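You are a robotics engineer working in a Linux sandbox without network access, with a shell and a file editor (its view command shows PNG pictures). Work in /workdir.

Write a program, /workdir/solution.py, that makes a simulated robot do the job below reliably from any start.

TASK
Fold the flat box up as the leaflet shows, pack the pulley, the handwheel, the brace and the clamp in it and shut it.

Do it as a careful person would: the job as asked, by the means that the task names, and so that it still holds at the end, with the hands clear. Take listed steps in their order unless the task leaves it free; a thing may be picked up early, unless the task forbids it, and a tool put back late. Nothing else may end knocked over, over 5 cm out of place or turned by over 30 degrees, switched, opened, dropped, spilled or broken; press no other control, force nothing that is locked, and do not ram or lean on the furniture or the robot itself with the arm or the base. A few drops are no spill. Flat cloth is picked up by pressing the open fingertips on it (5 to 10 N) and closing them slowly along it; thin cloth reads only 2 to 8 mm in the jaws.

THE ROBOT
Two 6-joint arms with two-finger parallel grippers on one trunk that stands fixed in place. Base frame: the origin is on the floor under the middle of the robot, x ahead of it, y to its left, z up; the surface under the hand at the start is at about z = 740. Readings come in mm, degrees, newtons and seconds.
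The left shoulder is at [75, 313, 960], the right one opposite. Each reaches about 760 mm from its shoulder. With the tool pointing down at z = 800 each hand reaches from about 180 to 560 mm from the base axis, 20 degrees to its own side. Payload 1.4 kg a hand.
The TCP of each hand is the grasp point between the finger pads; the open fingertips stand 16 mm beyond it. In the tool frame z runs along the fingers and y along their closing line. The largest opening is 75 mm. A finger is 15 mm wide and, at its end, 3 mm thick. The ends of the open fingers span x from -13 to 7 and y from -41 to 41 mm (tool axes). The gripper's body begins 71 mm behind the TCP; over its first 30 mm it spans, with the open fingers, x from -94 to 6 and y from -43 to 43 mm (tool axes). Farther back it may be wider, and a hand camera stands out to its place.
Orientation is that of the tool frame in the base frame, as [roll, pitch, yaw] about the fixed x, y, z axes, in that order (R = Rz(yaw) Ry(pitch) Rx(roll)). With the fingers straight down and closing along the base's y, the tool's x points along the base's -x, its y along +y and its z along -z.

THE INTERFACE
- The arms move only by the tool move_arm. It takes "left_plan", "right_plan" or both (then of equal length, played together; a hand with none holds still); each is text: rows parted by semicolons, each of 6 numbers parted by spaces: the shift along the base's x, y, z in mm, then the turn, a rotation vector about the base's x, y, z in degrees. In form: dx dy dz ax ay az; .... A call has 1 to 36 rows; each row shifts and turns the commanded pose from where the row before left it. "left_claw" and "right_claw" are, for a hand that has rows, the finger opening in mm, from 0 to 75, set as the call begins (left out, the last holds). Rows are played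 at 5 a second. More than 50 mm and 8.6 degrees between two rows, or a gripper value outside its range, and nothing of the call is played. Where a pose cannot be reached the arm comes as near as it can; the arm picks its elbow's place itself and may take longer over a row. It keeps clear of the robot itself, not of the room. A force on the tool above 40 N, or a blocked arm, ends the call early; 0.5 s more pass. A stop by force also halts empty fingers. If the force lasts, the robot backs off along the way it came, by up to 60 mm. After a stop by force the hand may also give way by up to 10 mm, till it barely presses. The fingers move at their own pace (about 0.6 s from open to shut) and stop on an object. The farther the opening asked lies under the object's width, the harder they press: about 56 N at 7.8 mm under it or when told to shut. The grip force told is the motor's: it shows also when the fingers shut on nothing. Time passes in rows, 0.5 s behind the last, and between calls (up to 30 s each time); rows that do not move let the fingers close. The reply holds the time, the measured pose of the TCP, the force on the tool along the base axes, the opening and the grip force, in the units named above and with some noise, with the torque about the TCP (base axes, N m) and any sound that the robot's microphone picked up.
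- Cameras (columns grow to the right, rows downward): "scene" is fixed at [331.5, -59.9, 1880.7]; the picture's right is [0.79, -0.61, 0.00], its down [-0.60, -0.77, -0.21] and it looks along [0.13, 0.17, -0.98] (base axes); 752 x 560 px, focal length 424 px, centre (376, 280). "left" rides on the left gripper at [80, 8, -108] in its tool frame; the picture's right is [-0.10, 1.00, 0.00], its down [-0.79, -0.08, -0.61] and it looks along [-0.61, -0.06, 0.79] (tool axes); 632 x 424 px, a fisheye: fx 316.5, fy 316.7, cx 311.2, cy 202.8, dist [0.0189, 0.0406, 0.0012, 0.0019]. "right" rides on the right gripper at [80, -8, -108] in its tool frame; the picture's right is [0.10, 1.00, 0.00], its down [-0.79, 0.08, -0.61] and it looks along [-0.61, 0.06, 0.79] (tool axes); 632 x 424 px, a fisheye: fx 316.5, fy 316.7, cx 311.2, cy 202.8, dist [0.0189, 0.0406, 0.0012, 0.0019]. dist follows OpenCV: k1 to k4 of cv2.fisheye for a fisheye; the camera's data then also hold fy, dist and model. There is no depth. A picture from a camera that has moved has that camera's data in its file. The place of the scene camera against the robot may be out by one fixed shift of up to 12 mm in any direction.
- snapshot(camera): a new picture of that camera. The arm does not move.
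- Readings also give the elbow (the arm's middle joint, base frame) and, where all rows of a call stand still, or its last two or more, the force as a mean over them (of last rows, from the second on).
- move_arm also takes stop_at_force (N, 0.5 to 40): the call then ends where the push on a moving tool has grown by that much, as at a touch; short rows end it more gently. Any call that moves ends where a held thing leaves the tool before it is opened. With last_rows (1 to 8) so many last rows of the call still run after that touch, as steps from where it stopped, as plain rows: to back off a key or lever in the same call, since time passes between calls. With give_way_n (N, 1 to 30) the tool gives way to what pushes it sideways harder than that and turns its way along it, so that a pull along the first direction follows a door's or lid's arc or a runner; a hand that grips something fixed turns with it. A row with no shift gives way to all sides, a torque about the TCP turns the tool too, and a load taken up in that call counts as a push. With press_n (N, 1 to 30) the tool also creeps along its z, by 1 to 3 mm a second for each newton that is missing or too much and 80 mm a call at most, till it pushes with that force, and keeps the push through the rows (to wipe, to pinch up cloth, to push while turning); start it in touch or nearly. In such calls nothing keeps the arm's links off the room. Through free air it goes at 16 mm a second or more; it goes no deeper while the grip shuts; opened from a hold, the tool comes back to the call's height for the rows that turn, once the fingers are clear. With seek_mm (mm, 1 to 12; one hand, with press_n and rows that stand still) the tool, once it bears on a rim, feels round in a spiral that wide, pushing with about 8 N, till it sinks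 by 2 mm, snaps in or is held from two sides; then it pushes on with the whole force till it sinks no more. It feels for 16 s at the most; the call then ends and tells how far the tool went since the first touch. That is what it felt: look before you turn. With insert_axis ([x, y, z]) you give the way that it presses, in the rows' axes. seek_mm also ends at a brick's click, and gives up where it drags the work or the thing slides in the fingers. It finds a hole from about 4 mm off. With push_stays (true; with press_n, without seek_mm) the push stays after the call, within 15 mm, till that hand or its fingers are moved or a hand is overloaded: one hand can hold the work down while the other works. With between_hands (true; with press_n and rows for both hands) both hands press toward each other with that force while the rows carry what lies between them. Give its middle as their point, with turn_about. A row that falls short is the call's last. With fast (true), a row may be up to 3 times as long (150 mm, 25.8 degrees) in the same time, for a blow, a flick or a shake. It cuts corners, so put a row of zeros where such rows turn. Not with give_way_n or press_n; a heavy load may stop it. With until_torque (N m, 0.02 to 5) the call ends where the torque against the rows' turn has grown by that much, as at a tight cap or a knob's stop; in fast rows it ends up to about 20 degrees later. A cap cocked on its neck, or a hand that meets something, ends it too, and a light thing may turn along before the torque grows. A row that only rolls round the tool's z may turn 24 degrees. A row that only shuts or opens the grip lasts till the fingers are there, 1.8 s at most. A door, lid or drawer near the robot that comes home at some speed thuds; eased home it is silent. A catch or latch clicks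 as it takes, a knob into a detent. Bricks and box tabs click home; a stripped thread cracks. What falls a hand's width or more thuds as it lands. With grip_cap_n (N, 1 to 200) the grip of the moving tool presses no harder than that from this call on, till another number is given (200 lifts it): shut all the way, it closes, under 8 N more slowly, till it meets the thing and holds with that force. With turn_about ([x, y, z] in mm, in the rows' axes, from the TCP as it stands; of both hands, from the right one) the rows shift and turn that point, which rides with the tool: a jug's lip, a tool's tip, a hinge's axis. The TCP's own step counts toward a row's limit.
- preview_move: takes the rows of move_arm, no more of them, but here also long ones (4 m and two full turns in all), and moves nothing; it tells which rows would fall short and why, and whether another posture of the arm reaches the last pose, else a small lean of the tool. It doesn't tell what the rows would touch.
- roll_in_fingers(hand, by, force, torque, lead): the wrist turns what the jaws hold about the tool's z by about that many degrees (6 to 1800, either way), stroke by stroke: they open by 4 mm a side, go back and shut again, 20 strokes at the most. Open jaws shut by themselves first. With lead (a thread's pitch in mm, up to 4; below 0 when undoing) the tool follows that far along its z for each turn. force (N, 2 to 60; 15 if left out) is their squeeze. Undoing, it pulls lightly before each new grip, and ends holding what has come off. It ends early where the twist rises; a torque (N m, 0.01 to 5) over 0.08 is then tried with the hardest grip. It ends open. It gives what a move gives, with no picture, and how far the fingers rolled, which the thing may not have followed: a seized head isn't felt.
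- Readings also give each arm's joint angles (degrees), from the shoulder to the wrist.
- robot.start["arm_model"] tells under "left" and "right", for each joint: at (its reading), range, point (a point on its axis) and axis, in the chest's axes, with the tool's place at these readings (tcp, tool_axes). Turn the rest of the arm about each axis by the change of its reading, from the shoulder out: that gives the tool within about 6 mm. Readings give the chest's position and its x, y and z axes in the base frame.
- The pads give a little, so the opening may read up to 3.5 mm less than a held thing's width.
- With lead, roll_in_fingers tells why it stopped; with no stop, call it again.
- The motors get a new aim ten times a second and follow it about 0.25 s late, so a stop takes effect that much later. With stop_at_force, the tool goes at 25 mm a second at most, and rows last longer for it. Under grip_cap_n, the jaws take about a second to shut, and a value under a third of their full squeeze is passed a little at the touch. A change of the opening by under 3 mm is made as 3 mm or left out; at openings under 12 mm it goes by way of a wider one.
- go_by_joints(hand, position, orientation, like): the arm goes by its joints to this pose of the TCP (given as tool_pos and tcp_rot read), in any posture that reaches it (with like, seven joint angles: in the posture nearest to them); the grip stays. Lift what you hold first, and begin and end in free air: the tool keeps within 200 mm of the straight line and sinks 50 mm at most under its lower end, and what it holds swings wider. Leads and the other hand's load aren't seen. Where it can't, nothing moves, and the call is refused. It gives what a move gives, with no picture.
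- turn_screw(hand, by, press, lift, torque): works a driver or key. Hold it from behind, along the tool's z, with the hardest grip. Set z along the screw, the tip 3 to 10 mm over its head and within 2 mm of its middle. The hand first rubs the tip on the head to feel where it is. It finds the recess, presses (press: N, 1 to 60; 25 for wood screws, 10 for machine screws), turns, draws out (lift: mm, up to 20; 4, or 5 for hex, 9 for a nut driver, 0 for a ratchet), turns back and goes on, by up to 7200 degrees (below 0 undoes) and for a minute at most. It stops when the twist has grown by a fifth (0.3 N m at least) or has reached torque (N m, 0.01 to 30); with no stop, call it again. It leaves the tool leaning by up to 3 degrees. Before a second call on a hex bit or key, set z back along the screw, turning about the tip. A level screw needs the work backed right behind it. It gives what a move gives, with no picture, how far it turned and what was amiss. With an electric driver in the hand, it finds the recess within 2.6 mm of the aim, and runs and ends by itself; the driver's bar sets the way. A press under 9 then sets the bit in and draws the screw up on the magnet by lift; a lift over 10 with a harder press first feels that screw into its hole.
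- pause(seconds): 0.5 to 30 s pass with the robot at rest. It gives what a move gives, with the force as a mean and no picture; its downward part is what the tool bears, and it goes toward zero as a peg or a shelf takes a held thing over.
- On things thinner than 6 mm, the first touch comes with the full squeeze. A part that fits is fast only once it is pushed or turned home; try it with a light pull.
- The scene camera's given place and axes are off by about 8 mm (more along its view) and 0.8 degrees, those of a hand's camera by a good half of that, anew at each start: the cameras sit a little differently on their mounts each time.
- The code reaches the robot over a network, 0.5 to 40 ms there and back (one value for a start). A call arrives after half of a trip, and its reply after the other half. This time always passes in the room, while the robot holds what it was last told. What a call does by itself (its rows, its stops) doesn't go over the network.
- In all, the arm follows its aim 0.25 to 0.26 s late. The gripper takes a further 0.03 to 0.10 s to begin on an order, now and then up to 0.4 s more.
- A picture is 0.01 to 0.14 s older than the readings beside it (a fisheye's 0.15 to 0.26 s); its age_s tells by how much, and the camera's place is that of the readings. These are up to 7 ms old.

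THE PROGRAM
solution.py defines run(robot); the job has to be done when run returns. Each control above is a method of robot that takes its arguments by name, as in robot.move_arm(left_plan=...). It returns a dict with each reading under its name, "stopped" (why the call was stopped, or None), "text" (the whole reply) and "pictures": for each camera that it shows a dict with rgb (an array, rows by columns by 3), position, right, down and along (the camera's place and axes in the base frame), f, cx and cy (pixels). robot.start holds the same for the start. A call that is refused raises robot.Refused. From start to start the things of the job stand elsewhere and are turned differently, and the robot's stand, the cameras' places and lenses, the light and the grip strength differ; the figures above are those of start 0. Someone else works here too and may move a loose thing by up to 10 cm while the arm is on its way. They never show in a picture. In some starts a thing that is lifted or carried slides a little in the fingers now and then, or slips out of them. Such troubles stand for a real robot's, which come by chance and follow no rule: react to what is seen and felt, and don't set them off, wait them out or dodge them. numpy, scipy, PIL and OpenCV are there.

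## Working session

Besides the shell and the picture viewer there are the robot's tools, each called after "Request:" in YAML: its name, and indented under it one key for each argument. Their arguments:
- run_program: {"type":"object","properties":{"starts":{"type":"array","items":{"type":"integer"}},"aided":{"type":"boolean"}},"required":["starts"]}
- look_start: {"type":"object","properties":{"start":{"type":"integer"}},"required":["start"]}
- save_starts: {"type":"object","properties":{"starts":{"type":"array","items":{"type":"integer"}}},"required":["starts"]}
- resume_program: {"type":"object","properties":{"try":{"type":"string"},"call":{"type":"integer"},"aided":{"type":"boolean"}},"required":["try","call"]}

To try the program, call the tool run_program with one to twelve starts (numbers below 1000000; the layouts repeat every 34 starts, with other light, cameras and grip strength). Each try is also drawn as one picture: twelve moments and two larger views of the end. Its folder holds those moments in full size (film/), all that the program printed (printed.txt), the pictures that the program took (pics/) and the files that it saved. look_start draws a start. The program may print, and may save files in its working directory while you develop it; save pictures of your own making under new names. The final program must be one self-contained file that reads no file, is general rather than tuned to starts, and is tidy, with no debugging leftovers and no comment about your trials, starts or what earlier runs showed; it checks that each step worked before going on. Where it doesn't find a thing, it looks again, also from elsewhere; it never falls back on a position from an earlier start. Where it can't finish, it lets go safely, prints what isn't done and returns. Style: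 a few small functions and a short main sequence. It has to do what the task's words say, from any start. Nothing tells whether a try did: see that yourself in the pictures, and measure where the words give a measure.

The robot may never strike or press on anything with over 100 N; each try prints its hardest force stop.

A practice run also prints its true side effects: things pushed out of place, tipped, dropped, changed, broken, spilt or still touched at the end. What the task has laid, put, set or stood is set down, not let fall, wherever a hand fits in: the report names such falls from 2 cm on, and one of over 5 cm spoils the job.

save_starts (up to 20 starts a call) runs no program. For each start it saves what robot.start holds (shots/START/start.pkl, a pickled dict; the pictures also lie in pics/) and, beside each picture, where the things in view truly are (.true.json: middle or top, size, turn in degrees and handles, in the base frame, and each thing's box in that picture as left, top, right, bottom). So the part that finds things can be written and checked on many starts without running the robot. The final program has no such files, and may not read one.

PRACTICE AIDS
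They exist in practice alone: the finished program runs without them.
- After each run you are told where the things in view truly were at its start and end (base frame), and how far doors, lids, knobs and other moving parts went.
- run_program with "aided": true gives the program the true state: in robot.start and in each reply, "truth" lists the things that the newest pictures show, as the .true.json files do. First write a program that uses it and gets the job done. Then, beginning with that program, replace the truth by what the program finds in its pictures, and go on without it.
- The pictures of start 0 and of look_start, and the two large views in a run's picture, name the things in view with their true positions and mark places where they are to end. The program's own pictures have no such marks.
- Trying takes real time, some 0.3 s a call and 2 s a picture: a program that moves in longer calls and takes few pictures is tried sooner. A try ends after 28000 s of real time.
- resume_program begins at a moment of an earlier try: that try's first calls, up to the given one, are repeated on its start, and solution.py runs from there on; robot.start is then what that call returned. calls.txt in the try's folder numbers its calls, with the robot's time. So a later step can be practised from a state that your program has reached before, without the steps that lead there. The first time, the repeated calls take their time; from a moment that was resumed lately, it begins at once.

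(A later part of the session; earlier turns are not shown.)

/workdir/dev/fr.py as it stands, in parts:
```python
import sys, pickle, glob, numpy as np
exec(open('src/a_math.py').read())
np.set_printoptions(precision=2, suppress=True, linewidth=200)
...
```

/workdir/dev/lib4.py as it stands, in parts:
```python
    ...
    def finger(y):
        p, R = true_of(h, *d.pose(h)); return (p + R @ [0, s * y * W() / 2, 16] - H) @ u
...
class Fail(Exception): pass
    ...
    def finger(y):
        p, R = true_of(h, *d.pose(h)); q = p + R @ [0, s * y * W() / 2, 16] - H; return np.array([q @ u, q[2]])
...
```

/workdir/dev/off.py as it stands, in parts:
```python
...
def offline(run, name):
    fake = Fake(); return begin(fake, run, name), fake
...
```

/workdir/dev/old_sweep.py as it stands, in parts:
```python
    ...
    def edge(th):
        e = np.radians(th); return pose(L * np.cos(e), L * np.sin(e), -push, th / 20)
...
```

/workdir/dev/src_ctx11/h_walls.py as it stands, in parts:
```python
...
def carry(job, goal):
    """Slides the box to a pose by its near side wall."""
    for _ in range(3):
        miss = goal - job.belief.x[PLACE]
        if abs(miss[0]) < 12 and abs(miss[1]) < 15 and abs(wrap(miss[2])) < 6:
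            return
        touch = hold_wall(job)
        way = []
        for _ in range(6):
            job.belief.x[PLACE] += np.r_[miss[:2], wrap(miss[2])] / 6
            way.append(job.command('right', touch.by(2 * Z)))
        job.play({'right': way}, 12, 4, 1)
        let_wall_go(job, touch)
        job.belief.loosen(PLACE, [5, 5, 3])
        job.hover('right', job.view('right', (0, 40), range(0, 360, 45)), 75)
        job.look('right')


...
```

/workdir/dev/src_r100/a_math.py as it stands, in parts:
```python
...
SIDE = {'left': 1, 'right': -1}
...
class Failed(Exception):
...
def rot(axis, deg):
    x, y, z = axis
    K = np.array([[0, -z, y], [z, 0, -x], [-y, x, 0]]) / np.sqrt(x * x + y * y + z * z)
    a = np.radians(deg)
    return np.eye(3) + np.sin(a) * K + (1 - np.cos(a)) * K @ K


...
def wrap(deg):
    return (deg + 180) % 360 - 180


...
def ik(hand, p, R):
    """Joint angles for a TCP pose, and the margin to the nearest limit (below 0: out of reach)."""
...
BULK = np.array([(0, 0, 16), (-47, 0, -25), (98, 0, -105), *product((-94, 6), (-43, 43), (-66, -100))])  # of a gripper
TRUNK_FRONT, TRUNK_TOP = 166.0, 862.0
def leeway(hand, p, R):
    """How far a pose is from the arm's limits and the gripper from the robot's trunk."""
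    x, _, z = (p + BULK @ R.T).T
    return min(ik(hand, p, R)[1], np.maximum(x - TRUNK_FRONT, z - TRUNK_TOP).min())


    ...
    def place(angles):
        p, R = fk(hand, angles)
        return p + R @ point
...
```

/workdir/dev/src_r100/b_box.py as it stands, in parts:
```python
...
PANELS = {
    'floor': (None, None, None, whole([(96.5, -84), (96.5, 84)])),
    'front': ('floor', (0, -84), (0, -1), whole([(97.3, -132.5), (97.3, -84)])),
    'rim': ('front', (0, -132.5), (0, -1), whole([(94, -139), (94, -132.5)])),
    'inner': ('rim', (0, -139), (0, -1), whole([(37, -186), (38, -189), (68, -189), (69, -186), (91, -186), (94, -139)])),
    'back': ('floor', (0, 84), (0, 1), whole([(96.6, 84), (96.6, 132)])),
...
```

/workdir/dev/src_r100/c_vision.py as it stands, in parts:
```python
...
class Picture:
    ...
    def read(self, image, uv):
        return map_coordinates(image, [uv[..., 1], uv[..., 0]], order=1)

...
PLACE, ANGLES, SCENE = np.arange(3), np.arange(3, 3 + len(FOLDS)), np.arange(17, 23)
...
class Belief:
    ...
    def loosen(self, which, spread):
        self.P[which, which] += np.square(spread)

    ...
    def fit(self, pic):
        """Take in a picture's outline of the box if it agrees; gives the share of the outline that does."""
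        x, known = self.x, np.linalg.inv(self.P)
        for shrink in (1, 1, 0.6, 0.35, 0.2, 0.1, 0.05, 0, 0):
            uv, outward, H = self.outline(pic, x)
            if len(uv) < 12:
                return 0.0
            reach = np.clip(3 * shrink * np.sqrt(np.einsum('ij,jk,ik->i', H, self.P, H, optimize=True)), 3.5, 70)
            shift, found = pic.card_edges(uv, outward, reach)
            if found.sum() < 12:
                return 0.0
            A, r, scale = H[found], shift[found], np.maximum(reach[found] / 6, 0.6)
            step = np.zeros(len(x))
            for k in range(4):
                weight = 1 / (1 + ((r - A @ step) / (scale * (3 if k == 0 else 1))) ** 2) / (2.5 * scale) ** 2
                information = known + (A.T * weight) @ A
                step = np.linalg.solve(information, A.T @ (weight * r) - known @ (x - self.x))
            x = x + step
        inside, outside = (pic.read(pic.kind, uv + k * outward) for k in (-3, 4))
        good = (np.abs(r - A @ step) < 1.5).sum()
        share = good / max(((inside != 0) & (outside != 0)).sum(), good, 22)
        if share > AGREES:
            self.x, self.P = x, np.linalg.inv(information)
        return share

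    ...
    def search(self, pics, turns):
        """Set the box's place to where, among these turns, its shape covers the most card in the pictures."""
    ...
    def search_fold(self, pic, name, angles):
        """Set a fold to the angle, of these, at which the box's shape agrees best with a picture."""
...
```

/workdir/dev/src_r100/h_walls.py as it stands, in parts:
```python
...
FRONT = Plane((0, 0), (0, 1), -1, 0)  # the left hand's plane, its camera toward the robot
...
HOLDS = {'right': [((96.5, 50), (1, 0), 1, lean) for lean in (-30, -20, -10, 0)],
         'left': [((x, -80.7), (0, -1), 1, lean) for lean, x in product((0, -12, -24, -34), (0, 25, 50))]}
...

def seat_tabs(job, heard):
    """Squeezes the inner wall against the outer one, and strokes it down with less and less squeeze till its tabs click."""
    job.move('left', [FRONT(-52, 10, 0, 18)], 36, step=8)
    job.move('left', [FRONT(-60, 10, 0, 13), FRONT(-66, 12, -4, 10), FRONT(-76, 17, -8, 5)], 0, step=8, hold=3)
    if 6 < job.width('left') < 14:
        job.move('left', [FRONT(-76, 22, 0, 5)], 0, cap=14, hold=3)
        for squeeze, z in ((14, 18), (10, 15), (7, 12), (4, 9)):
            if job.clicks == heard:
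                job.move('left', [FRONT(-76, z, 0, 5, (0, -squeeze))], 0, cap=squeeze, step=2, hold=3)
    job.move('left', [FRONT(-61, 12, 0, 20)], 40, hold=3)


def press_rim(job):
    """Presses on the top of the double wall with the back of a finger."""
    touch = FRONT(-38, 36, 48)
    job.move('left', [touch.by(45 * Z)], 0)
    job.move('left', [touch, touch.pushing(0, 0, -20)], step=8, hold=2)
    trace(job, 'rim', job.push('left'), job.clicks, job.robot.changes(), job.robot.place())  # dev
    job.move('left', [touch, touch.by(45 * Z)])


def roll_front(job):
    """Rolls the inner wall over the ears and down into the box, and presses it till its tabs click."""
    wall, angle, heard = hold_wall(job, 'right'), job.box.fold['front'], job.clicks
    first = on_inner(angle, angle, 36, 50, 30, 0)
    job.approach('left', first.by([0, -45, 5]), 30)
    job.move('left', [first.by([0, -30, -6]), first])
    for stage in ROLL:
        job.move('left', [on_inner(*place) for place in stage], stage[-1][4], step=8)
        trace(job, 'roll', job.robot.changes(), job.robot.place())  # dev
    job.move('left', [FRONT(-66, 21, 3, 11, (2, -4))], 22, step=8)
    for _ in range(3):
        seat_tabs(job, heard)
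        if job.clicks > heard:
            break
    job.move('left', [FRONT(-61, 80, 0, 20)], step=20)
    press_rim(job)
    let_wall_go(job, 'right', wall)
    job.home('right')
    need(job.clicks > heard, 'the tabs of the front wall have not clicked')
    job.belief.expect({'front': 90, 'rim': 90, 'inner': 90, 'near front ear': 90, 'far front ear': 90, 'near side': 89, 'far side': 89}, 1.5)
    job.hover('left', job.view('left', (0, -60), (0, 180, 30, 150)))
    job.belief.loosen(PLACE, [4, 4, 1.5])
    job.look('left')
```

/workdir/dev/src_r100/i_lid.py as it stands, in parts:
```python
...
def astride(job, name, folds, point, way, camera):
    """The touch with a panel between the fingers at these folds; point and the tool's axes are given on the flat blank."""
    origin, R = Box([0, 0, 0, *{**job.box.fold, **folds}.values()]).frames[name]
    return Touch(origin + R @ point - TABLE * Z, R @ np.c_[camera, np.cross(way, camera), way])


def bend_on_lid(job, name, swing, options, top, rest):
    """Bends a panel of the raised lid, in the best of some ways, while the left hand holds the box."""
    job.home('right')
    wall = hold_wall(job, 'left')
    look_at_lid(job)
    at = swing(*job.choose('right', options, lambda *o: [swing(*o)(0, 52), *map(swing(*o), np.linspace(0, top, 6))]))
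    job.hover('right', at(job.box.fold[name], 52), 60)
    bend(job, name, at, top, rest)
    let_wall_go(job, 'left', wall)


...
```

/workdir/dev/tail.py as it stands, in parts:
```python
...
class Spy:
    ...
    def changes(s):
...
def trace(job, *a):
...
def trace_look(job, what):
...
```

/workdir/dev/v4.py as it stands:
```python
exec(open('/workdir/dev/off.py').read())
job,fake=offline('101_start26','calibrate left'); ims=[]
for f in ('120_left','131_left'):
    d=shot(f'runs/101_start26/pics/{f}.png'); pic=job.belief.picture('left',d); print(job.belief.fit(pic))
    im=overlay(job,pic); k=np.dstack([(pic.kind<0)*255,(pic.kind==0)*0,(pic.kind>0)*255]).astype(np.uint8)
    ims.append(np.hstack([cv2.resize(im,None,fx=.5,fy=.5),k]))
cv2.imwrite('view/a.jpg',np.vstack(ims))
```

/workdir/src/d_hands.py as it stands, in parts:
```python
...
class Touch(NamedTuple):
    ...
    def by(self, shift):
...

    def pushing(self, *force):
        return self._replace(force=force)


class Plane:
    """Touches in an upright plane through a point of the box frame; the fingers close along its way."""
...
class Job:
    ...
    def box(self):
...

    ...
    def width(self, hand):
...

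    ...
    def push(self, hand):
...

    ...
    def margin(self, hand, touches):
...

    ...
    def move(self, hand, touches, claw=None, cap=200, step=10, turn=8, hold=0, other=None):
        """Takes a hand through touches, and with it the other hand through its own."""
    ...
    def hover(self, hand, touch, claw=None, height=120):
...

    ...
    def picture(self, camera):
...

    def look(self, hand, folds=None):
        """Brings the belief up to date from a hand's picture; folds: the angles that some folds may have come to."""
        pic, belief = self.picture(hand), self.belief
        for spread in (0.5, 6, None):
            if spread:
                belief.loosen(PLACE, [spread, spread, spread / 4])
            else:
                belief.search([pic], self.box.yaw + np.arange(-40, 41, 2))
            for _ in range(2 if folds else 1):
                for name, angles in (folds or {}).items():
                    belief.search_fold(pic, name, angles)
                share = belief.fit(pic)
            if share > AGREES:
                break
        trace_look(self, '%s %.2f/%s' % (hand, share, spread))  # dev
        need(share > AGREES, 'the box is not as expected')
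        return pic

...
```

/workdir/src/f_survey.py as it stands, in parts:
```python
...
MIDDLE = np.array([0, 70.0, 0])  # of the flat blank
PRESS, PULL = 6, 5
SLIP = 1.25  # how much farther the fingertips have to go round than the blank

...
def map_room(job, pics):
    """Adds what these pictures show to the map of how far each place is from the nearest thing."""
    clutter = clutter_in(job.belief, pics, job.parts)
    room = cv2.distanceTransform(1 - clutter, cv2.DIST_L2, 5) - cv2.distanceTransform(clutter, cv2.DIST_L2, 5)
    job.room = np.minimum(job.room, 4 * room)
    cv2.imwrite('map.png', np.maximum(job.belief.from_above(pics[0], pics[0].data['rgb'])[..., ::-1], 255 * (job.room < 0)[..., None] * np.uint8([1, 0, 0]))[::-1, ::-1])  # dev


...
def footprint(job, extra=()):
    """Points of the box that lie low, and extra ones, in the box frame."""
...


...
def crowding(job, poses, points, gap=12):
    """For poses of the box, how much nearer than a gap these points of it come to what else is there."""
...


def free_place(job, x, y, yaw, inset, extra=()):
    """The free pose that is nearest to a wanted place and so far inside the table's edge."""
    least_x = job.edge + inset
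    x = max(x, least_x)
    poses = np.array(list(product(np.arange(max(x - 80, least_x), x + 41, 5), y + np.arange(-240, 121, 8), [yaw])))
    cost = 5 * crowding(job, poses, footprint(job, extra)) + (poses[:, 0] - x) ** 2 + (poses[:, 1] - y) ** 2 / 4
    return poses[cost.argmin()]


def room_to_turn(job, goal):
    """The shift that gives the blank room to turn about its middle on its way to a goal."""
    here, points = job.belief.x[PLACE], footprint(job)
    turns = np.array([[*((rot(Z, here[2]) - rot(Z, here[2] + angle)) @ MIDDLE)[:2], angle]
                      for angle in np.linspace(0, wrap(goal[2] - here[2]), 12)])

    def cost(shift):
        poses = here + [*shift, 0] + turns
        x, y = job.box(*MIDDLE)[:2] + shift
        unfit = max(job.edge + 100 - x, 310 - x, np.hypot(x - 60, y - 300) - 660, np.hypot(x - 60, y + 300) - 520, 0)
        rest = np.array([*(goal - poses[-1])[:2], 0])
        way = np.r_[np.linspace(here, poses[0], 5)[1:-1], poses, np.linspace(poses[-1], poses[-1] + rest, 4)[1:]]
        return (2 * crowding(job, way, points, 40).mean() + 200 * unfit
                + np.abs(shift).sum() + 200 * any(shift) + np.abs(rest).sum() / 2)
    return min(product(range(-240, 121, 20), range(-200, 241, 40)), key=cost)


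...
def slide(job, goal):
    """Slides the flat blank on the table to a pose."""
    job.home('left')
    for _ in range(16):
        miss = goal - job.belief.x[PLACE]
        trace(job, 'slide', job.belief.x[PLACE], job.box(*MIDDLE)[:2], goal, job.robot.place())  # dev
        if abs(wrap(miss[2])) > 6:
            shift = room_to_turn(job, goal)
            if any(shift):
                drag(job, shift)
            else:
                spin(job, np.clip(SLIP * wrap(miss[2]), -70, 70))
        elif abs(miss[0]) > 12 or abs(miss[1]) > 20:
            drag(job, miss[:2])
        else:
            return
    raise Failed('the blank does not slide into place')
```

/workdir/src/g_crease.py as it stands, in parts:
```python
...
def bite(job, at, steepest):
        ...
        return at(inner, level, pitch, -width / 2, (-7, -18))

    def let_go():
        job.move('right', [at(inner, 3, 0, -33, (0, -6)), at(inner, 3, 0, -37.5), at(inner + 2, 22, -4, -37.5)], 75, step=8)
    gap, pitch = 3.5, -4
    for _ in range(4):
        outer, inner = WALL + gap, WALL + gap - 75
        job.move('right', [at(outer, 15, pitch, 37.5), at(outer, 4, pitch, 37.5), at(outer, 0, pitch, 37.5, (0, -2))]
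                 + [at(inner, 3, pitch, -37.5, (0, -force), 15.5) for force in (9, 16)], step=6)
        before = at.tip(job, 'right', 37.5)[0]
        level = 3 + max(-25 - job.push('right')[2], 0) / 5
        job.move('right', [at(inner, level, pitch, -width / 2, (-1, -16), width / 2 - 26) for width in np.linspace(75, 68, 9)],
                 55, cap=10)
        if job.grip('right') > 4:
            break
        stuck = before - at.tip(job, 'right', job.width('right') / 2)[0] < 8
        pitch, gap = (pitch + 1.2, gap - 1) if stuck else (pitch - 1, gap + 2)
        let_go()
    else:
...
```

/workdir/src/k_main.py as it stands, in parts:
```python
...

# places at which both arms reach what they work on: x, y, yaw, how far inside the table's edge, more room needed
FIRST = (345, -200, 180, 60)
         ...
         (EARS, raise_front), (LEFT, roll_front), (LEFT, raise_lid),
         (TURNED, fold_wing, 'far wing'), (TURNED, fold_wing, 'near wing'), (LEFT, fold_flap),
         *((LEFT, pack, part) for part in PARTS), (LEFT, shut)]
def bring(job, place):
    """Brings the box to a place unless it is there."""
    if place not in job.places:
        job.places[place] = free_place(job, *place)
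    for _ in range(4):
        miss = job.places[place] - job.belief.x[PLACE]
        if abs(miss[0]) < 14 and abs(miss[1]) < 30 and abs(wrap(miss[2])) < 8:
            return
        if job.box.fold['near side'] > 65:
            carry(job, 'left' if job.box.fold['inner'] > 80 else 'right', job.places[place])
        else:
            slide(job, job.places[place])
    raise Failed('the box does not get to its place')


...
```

```bash
cd /workdir; python3 - <<'E'
p='src/a_math.py'; s=open(p).read()
s=s.replace('''    """How far a pose is from the arm's limits and the gripper from the robot's trunk."""
    x, _, z = (p + BULK @ R.T).T
    return min(ik(hand, p, R)[1], np.maximum(x - TRUNK_FRONT, z - TRUNK_TOP).min())
''','''    """How far a pose is from the arm's limits, and the gripper from the robot's trunk, shoulder and mast."""
    x, y, z = (p + BULK @ R.T).T
    shoulder = np.maximum(np.hypot(x - 60, y - 300 * SIDE[hand]) - 72, z - 1120)
    return min(ik(hand, p, R)[1], *np.maximum(x - TRUNK_FRONT, z - TRUNK_TOP), *shoulder, *np.hypot(x, y) - 90)
''')
open(p,'w').write(s)
p='src/c_vision.py'; s=open(p).read()
s=s.replace('''        inside, outside = (pic.read(pic.kind, uv + k * outward) for k in (-3, 4))
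        good = (np.abs(r - A @ step) < 1.5).sum()
        share = good / max(((inside != 0) & (outside != 0)).sum(), good, 22)
''','''        inside, outside, blue_in, blue_out = (pic.read(layer, uv + k * outward)
                                              for layer in (pic.kind, pic.blue) for k in (-3, 4))
        telling = (inside != 0) & (outside != 0) & ((inside < 0) | (outside > 0) | (blue_out > blue_in + 12))
        good = (np.abs(r - A @ step) < 1.5).sum()
        share = good / max(telling.sum(), good, 22)
''')
open(p,'w').write(s)
p='src/d_hands.py'; s=open(p).read()
a=s.index("        pic, belief = self.picture(hand), self.belief"); b=s.index("        trace_look(self, '%s %.2f")
s=s[:a]+'''        pic, belief, fits = self.picture(hand), self.belief, []
        before = belief.x.copy(), belief.P.copy()
        for spread, doubt in ((0.5, 0), (6, 0.04), (None, 0.08)):
            belief.x, belief.P = map(np.copy, before)
            if spread:
                belief.loosen(PLACE, [spread, spread, spread / 4])
            else:
                belief.search([pic], self.box.yaw + np.arange(-40, 41, 2))
            for _ in range(2 if folds else 1):
                for name, angles in (folds or {}).items():
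                    belief.search_fold(pic, name, angles)
                share = belief.fit(pic)
            fits.append((share - doubt, belief.x, belief.P))
            if share > 0.85:
                break
        share, belief.x, belief.P = max(fits, key=lambda fit: fit[0])
'''+s[b:]
open(p,'w').write(s)
E
python3 dev/v4.py; cat > dev/w7.py <<'E'
exec(open('/workdir/dev/off.py').read())
job,fake=offline('100_start1','raise lid')
trace_choice=lambda *a:0
job.belief.x[17:]=0
def wing(name):
    end = np.sign(PANELS[name][1][0])
    def swing(tilt, rise):
        def at(angle, back=0):
            folds = {name: angle, 'back': job.box.fold['back'] + rise * min(angle / 93, 1)}
            return astride(job, name, folds, [119.5 * end, 253 + back, 0], -R @ Y, -end * R @ X)
        R = rot(Z, -end * tilt)
        return at
    f=lambda *o: [swing(*o)(0, 52), swing(*o)(93,52), *map(swing(*o), np.linspace(0, 155, 6))]
    return max((round(job.margin('right',f(*o))),o) for o in product((30, 20, 45, 10, 0), (0, 20, 40)))
def hold():
    return max(round(job.margin('left',[Plane(*pl)(x, z, 0) for x, z in ((10, 80), (10, 18), (0, 18))])) for pl in HOLDS['left'])
print(job.box.fold['back'],job.box.fold['lid'])
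for y in (-80,-170,-220):
  for yaw in (120,132,145):
    out=[]
    for x in (410,440,470,500):
        job.belief.x[:3]=x,y,yaw
        f,n=wing('far wing'),wing('near wing')
        out.append('%d: h%d f%d n%d%s'%(x,hold(),f[0],n[0],n[1]))
    print(y,yaw,' | '.join(out))
E
python3 dev/w7.py
```

```text
0.8942307692307693
0.9336283185840708
42.95761735743983 12.161675208258652
-80 120 410: h70 f26 n-29(0, 40) | 440: h65 f30 n-11(0, 20) | 470: h59 f34 n12(0, 20) | 500: h45 f34 n31(10, 0)
-80 132 410: h73 f26 n17(0, 20) | 440: h72 f27 n21(10, 0) | 470: h68 f28 n24(20, 0) | 500: h61 f27 n24(20, 0)
-80 145 410: h73 f14 n5(0, 20) | 440: h74 f12 n11(0, 20) | 470: h74 f11 n11(10, 20) | 500: h70 f10 n13(10, 20)
-170 120 410: h59 f26 n2(10, 20) | 440: h48 f26 n18(10, 20) | 470: h26 f26 n24(20, 0) | 500: h2 f28 n24(20, 0)
-170 132 410: h69 f16 n-23(30, 20) | 440: h60 f14 n-6(0, 40) | 470: h50 f13 n9(10, 20) | 500: h29 f13 n11(20, 0)
-170 145 410: h71 f3 n-32(30, 40) | 440: h68 f2 n-26(30, 20) | 470: h60 f2 n-14(30, 20) | 500: h49 f-3 n0(30, 0)
-220 120 410: h40 f18 n-17(20, 40) | 440: h18 f19 n-4(30, 20) | 470: h-12 f19 n8(20, 20) | 500: h-81 f20 n17(20, 0)
-220 132 410: h55 f9 n-31(10, 40) | 440: h42 f9 n-26(10, 40) | 470: h21 f10 n-3(20, 20) | 500: h-4 f5 n5(30, 0)
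-220 145 410: h61 f-2 n-44(0, 40) | 440: h53 f-7 n-49(20, 40) | 470: h39 f-12 n-28(45, 20) | 500: h18 f-11 n-10(45, 0)
```

```bash
cd /workdir; python3 - <<'E'
p='src/f_survey.py'; s=open(p).read()
s=s.replace('''def free_place(job, x, y, yaw, inset, extra=()):
    """The free pose that is nearest to a wanted place and so far inside the table's edge."""
    least_x = job.edge + inset
    x = max(x, least_x)
    poses = np.array(list(product(np.arange(max(x - 80, least_x), x + 41, 5), y + np.arange(-240, 121, 8), [yaw])))
    cost = 5 * crowding(job, poses, footprint(job, extra)) + (poses[:, 0] - x) ** 2 + (poses[:, 1] - y) ** 2 / 4
    return poses[cost.argmin()]
''','''class Place(NamedTuple):
    """Where the box is wanted, so that both arms reach what they work on."""
    x: float
    y: float
    yaw: float
    inset: float  # how far inside the table's edge it has to be
    extra: tuple = ()  # more points of the box frame that need room
    veer: float = 0.0  # how its yaw goes with y


def free_pose(job, place):
    """The free pose that is nearest to a wanted place."""
    least_x = job.edge + place.inset
    x = max(place.x, least_x)
    poses = np.array([(at, place.y + aside, place.yaw + place.veer * aside)
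                      for at in np.arange(max(x - 80, least_x), x + 41, 5) for aside in range(-240, 121, 8)])
    off = (poses[:, 0] - x) ** 2 + (poses[:, 1] - place.y) ** 2 / 4
    return poses[(5 * crowding(job, poses, footprint(job, place.extra)) + off).argmin()]
''')
s=s.replace('''        unfit = max(job.edge + 100 - x, 310 - x, np.hypot(x - 60, y - 300) - 660, np.hypot(x - 60, y + 300) - 520, 0)
''','''        unfit = max(least_x - x, np.hypot(x - 60, y - 300) - 655, np.hypot(x - 60, y + 300) - 510, 0)
''').replace('''40).mean() + 200 * unfit
''','''40).mean() + 3 * unfit ** 2
''').replace('''                      for angle in np.linspace(0, wrap(goal[2] - here[2]), 12)])
''','''                      for angle in np.linspace(0, wrap(goal[2] - here[2]), 12)])
    least_x = max(job.edge + 40, 248) + min(1.1 * abs(turns[-1, 2]), 70)
''').replace("PRESS, PULL = 6, 5\nSLIP = 1.25","PRESS, PULL = 6, 9\nSLIP = 1.1").replace("255 * (job.room < 0)[..., None] * np.uint8([1, 0, 0])","(job.room < 0)[..., None] * np.uint8([255, 0, 0])")
s=s.replace("np.clip(SLIP * wrap(miss[2]), -70, 70)","np.clip(SLIP * wrap(miss[2]), -66, 66)")
open(p,'w').write(s)
p='src/k_main.py'; s=open(p).read()
a=s.index('# places at which'); b=s.index('STEPS =')
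s=s[:a]+'''FIRST = Place(345, -200, 180, 60)
INSIDE = Place(410, -200, 180, 178)
EARS = Place(365, -220, 180, 100, tuple((x, -235) for x in (-40, 0, 40, 90)))
LEFT = Place(360, -80, 180, 100, ((-40, 440), (40, 440)))
TURNED = Place(455, -80, 131, 110, veer=0.125)
'''+s[b:]
s=s.replace("free_place(job, *place)","free_pose(job, place)")
open(p,'w').write(s)
p='src/g_crease.py'; s=open(p).read()
s=s.replace("[at(inner, 3, pitch, -37.5, (0, -force), 15.5) for force in (9, 16)]","[at(inner, 5.5, pitch, -37.5, (0, -force), 15.5) for force in (9, 16)]")
s=s.replace("level = 3 + max(-25 - job.push('right')[2], 0) / 5","level = 5.5 - np.clip((23 + job.push('right')[2]) / 4, -4, 2.5)")
open(p,'w').write(s)
p='src/i_lid.py'; s=open(p).read()
s=s.replace("lambda *o: [swing(*o)(0, 52), *map(swing(*o), np.linspace(0, top, 6))]))","lambda *o: [swing(*o)(0, 52), swing(*o)(rest, 35), *map(swing(*o), np.linspace(0, top, 6))]))")
open(p,'w').write(s)
E
for s in 1 2 4 29 32; do n=$(grep " rim " runs/100_start$s/log.txt | cut -d' ' -f1); awk -v n=$n '$1>=n-11 && $1<=n+1' runs/100_start$s/moves.txt | cut -c1-150 | grep -v " roll " ; echo; done | head -75
```

```text
237 seat_tabs l [ -1 -80   7] F [ 3 -3 -7] w 9.0 g 11   
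238 seat_tabs l [ -1 -80   7] F [ 3 -3 -6] w 9.0 g 11   
239 seat_tabs l [ -1 -80   7] F [-1  1 -4] w 9.4 g 6   {'rim': 74, 'inner': 106}
240 seat_tabs l [  1 -82   9] F [2 0 0] w 40.3 g 0   {'inner': 104}
241 seat_tabs l [ -1 -71   9] F [-3  3  0] w 36.4 g 0   
242 seat_tabs l [ -3 -78  16] F [ 7 -4 -4] w 9.0 g 51   {'rim': 78, 'inner': 102, 'back': 3}
243 seat_tabs l [ -2 -83  16] F [-3  2  4] w 9.0 g 16   
244 seat_tabs l [ -2 -81   7] F [-3  2 -6] w 9.0 g 15  ['heard: click, click'] {'rim': 80, 'inner': 100, 'back': 0}
245 seat_tabs l [  1 -82   8] F [-1 -1  1] w 40.0 g 0   
246 roll_front l [  1 -82  76] F [ 0 -1  2] w 40.0 g 0   
247 press_rim l [  0 -39  78] F [ 5 -3  2] w 0.0 g 39   
248 press_rim l [  2 -42  29] F [ -3   3 -26] w 0.0 g 38   {'rim': 91, 'inner': 88}
248 rim [ -2.6   3.5 -26.2] 2  [ 353.2 -148.8 -179.2]
249 press_rim l [  1 -40  76] F [ 0 -1  1] w 0.0 g 39   

250 roll_front l [  0 -76  22] F [-4  6 -8] w 22.8 g 4   {'inner': 57}
251 seat_tabs l [  0 -70  12] F [-4  4 -3] w 36.0 g 2   {'inner': 49}
252 seat_tabs l [ -2 -81  18] F [-1  6 -2] w 9.8 g 49   {'front': 91, 'rim': 69, 'inner': 111, 'back': 2}
253 seat_tabs l [ -1 -83  18] F [ 2 -2  2] w 9.0 g 12   
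254 seat_tabs l [ -1 -83  11] F [ 3 -2 -9] w 9.0 g 12   {'rim': 75, 'inner': 105, 'back': 0}
255 seat_tabs l [ -1 -82  11] F [-3  3 -8] w 9.0 g 11   
256 seat_tabs l [  0 -82  10] F [-1  1 -9] w 9.2 g 6   {'rim': 79, 'inner': 101}
257 seat_tabs l [  0 -82   9] F [ 3 -1 -7] w 9.2 g 6  ['heard: click, click'] 
258 seat_tabs l [  0 -80  10] F [1 1 0] w 40.2 g 0   {'inner': 99}
259 roll_front l [ -1 -81  77] F [0 0 2] w 40.2 g 0   
260 press_rim l [ -1 -38  81] F [ 1 -1  0] w 0.0 g 36   
261 press_rim l [  0 -41  28] F [ -3   0 -21] w 0.0 g 35   {'rim': 91, 'inner': 89}
261 rim [ -2.6  -0.  -21. ] 2  [ 363.4  -82.8 -179.7]
262 press_rim l [  0 -38  80] F [-1  0  2] w 0.0 g 36   {'front': 89}

281 seat_tabs l [  0 -81  12] F [-3  1 -8] w 8.8 g 13   {'rim': 71, 'inner': 109, 'back': 0}
282 seat_tabs l [  0 -81  12] F [-2  0 -8] w 9.2 g 13   
283 seat_tabs l [  0 -81  10] F [ 2 -1 -8] w 9.2 g 6   {'rim': 77, 'inner': 103}
284 seat_tabs l [  1 -80  10] F [ 2 -2 -7] w 9.2 g 6   
285 seat_tabs l [  0 -80  11] F [0 1 1] w 40.5 g 0   {'inner': 101}
286 seat_tabs l [ -1 -70  10] F [-4  5 -1] w 36.4 g 0   
287 seat_tabs l [ -3 -76  16] F [ 0  7 -1] w 8.8 g 51  ['heard: click, click'] {'rim': 80, 'back': 2}
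288 seat_tabs l [ -2 -80  18] F [ 3 -4  3] w 9.2 g 16   
289 seat_tabs l [  0 -82  12] F [-3  2 -3] w 40.1 g 0   
290 roll_front l [ -1 -82  77] F [-1  1  1] w 40.1 g 0   
291 press_rim l [ -1 -37  81] F [ 5 -3  3] w 0.0 g 38   
292 press_rim l [  3 -40  29] F [  0  -1 -21] w 0.0 g 37   {'rim': 89, 'inner': 90, 'back': 0}
292 rim [ -0.1  -1.  -21.4] 2  [364.2 -85.  180. ]
293 press_rim l [  1 -37  79] F [0 0 2] w 0.0 g 38   

294 seat_tabs l [ -1 -81  11] F [-3  2 -8] w 9.0 g 15   {'rim': 72, 'inner': 108, 'back': 0}
295 seat_tabs l [ -1 -81  11] F [ 2 -2 -7] w 9.0 g 12   
296 seat_tabs l [ -1 -81  11] F [ 1  0 -7] w 9.3 g 6   {'rim': 76, 'inner': 104}
297 seat_tabs l [  0 -81  10] F [-1  0 -8] w 9.3 g 6   
298 seat_tabs l [  0 -81  11] F [0 0 0] w 40.3 g 0   {'inner': 102}
299 seat_tabs l [  0 -70  11] F [-2  3 -1] w 36.2 g 0   
300 seat_tabs l [ -3 -77  18] F [-2  7 -1] w 9.0 g 55  ['heard: click, click'] {'rim': 80, 'back': 3}
301 seat_tabs l [ -1 -80  19] F [ 3 -4  3] w 9.0 g 18   
302 seat_tabs l [ -1 -81  13] F [-2  0 -2] w 40.0 g 0   {'inner': 100}
303 roll_front l [  0 -81  78] F [-5  3  2] w 40.0 g 0   
304 press_rim l [  1 -37  81] F [ 1 -1  0] w 0.0 g 41   
305 press_rim l [  2 -39  29] F [ -1   0 -23] w 0.0 g 41   {'rim': 91, 'inner': 88, 'back': 0}
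305 rim [ -1.3  -0.  -23.2] 2  [ 358.2  -81.  -179.4]
306 press_rim l [  2 -38  79] F [2 0 2] w 0.0 g 41   

266 seat_tabs l [  0 -81  10] F [ 3 -4  1] w 40.2 g 0   {'inner': 104}
267 seat_tabs l [ -1 -70   9] F [-2  3  0] w 36.0 g 0   
268 seat_tabs l [ -4 -77  16] F [-1  7  2] w 8.8 g 58   {'rim': 77, 'back': 3}
269 seat_tabs l [ -2 -81  19] F [ 2 -3  3] w 9.1 g 14   
270 seat_tabs l [ -2 -81  10] F [ 0 -1 -6] w 9.1 g 14   {'inner': 102, 'back': 1}
271 seat_tabs l [ -1 -81   9] F [ 1 -2 -4] w 9.1 g 13   
272 seat_tabs l [ -1 -80   8] F [ 2 -3 -3] w 9.4 g 7   
273 seat_tabs l [ -1 -80   8] F [-2  2 -4] w 9.4 g 7   
274 seat_tabs l [  0 -81  11] F [-1  1  1] w 40.2 g 0   
275 roll_front l [  0 -80  79] F [1 0 2] w 40.2 g 0   
276 press_rim l [ -1 -38  82] F [ 1  0 -1] w 0.0 g 42   
277 press_rim l [  3 -42  30] F [  0  -2 -19] w 0.0 g 41  ['heard: click, click'] {'rim': 85, 'inner': 94}
277 rim [ -0.1  -2.  -18.9] 2  [ 354.8  -82.2 -178.6]
278 press_rim l [  1 -39  80] F [0 0 4] w 0.0 g 42   
```

```bash
cd /workdir; python3 - <<'E'
p='src/h_walls.py'; s=open(p).read()
a=s.index('def seat_tabs'); b=s.index('def roll_front')
s=s[:a]+'''def seat_tabs(job, heard):
    """Squeezes the inner wall against the outer one, and strokes it down with less and less squeeze till its tabs click."""
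    job.move('left', [FRONT(-52, 10, 0, 18)], 36, step=8)
    job.move('left', [FRONT(-60, 10, 0, 13), FRONT(-66, 12, -4, 10), FRONT(-76, 17, -8, 5)], 0, step=8, hold=3)
    if 6 < job.width('left') < 14:
        job.move('left', [FRONT(-76, 22, 0, 5)], 0, cap=14, hold=3)
        for squeeze, z in ((14, 18), (10, 15), (7, 12), (4, 9)):
            if job.clicks == heard:
                job.move('left', [FRONT(-76, z, 0, 5, (0, -squeeze))], 0, cap=squeeze, step=2, hold=3)
    job.move('left', [FRONT(-61, 12, 0, 20)], 40, hold=3)


def press_rim(job):
    """Presses on the top of the double wall with the back of a finger."""
    touch = FRONT(-38, 36, 48)
    job.hover('left', touch.by(45 * Z), 0, 80)
    job.move('left', [touch, touch.pushing(0, 0, -20)], step=8, hold=2)
    trace(job, 'rim', job.push('left'), job.clicks, job.robot.changes(), job.robot.place())  # dev
    job.move('left', [touch, touch.by(45 * Z)])


'''+s[b:]
s=s.replace('''    for _ in range(3):
        seat_tabs(job, heard)
        if job.clicks > heard:
            break
    job.move('left', [FRONT(-61, 80, 0, 20)], step=20)
    press_rim(job)
''','''    for _ in range(6):
        seat_tabs(job, heard)
        job.move('left', [FRONT(-61, 80, 0, 20)], step=20)
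        press_rim(job)
        if job.clicks > heard:
            break
        job.move('left', [FRONT(-61, 80, 0, 20), FRONT(-61, 12, 0, 20)], 40, step=14)
''')
open(p,'w').write(s)
p='src/k_main.py'; s=open(p).read()
s=s.replace("(LEFT, fold_flap),","(LEFT, fold_flap), (LEFT, press_rim),")
open(p,'w').write(s)
E
sh dev/mk.sh dev/all.py
```

```text
(no output)
```

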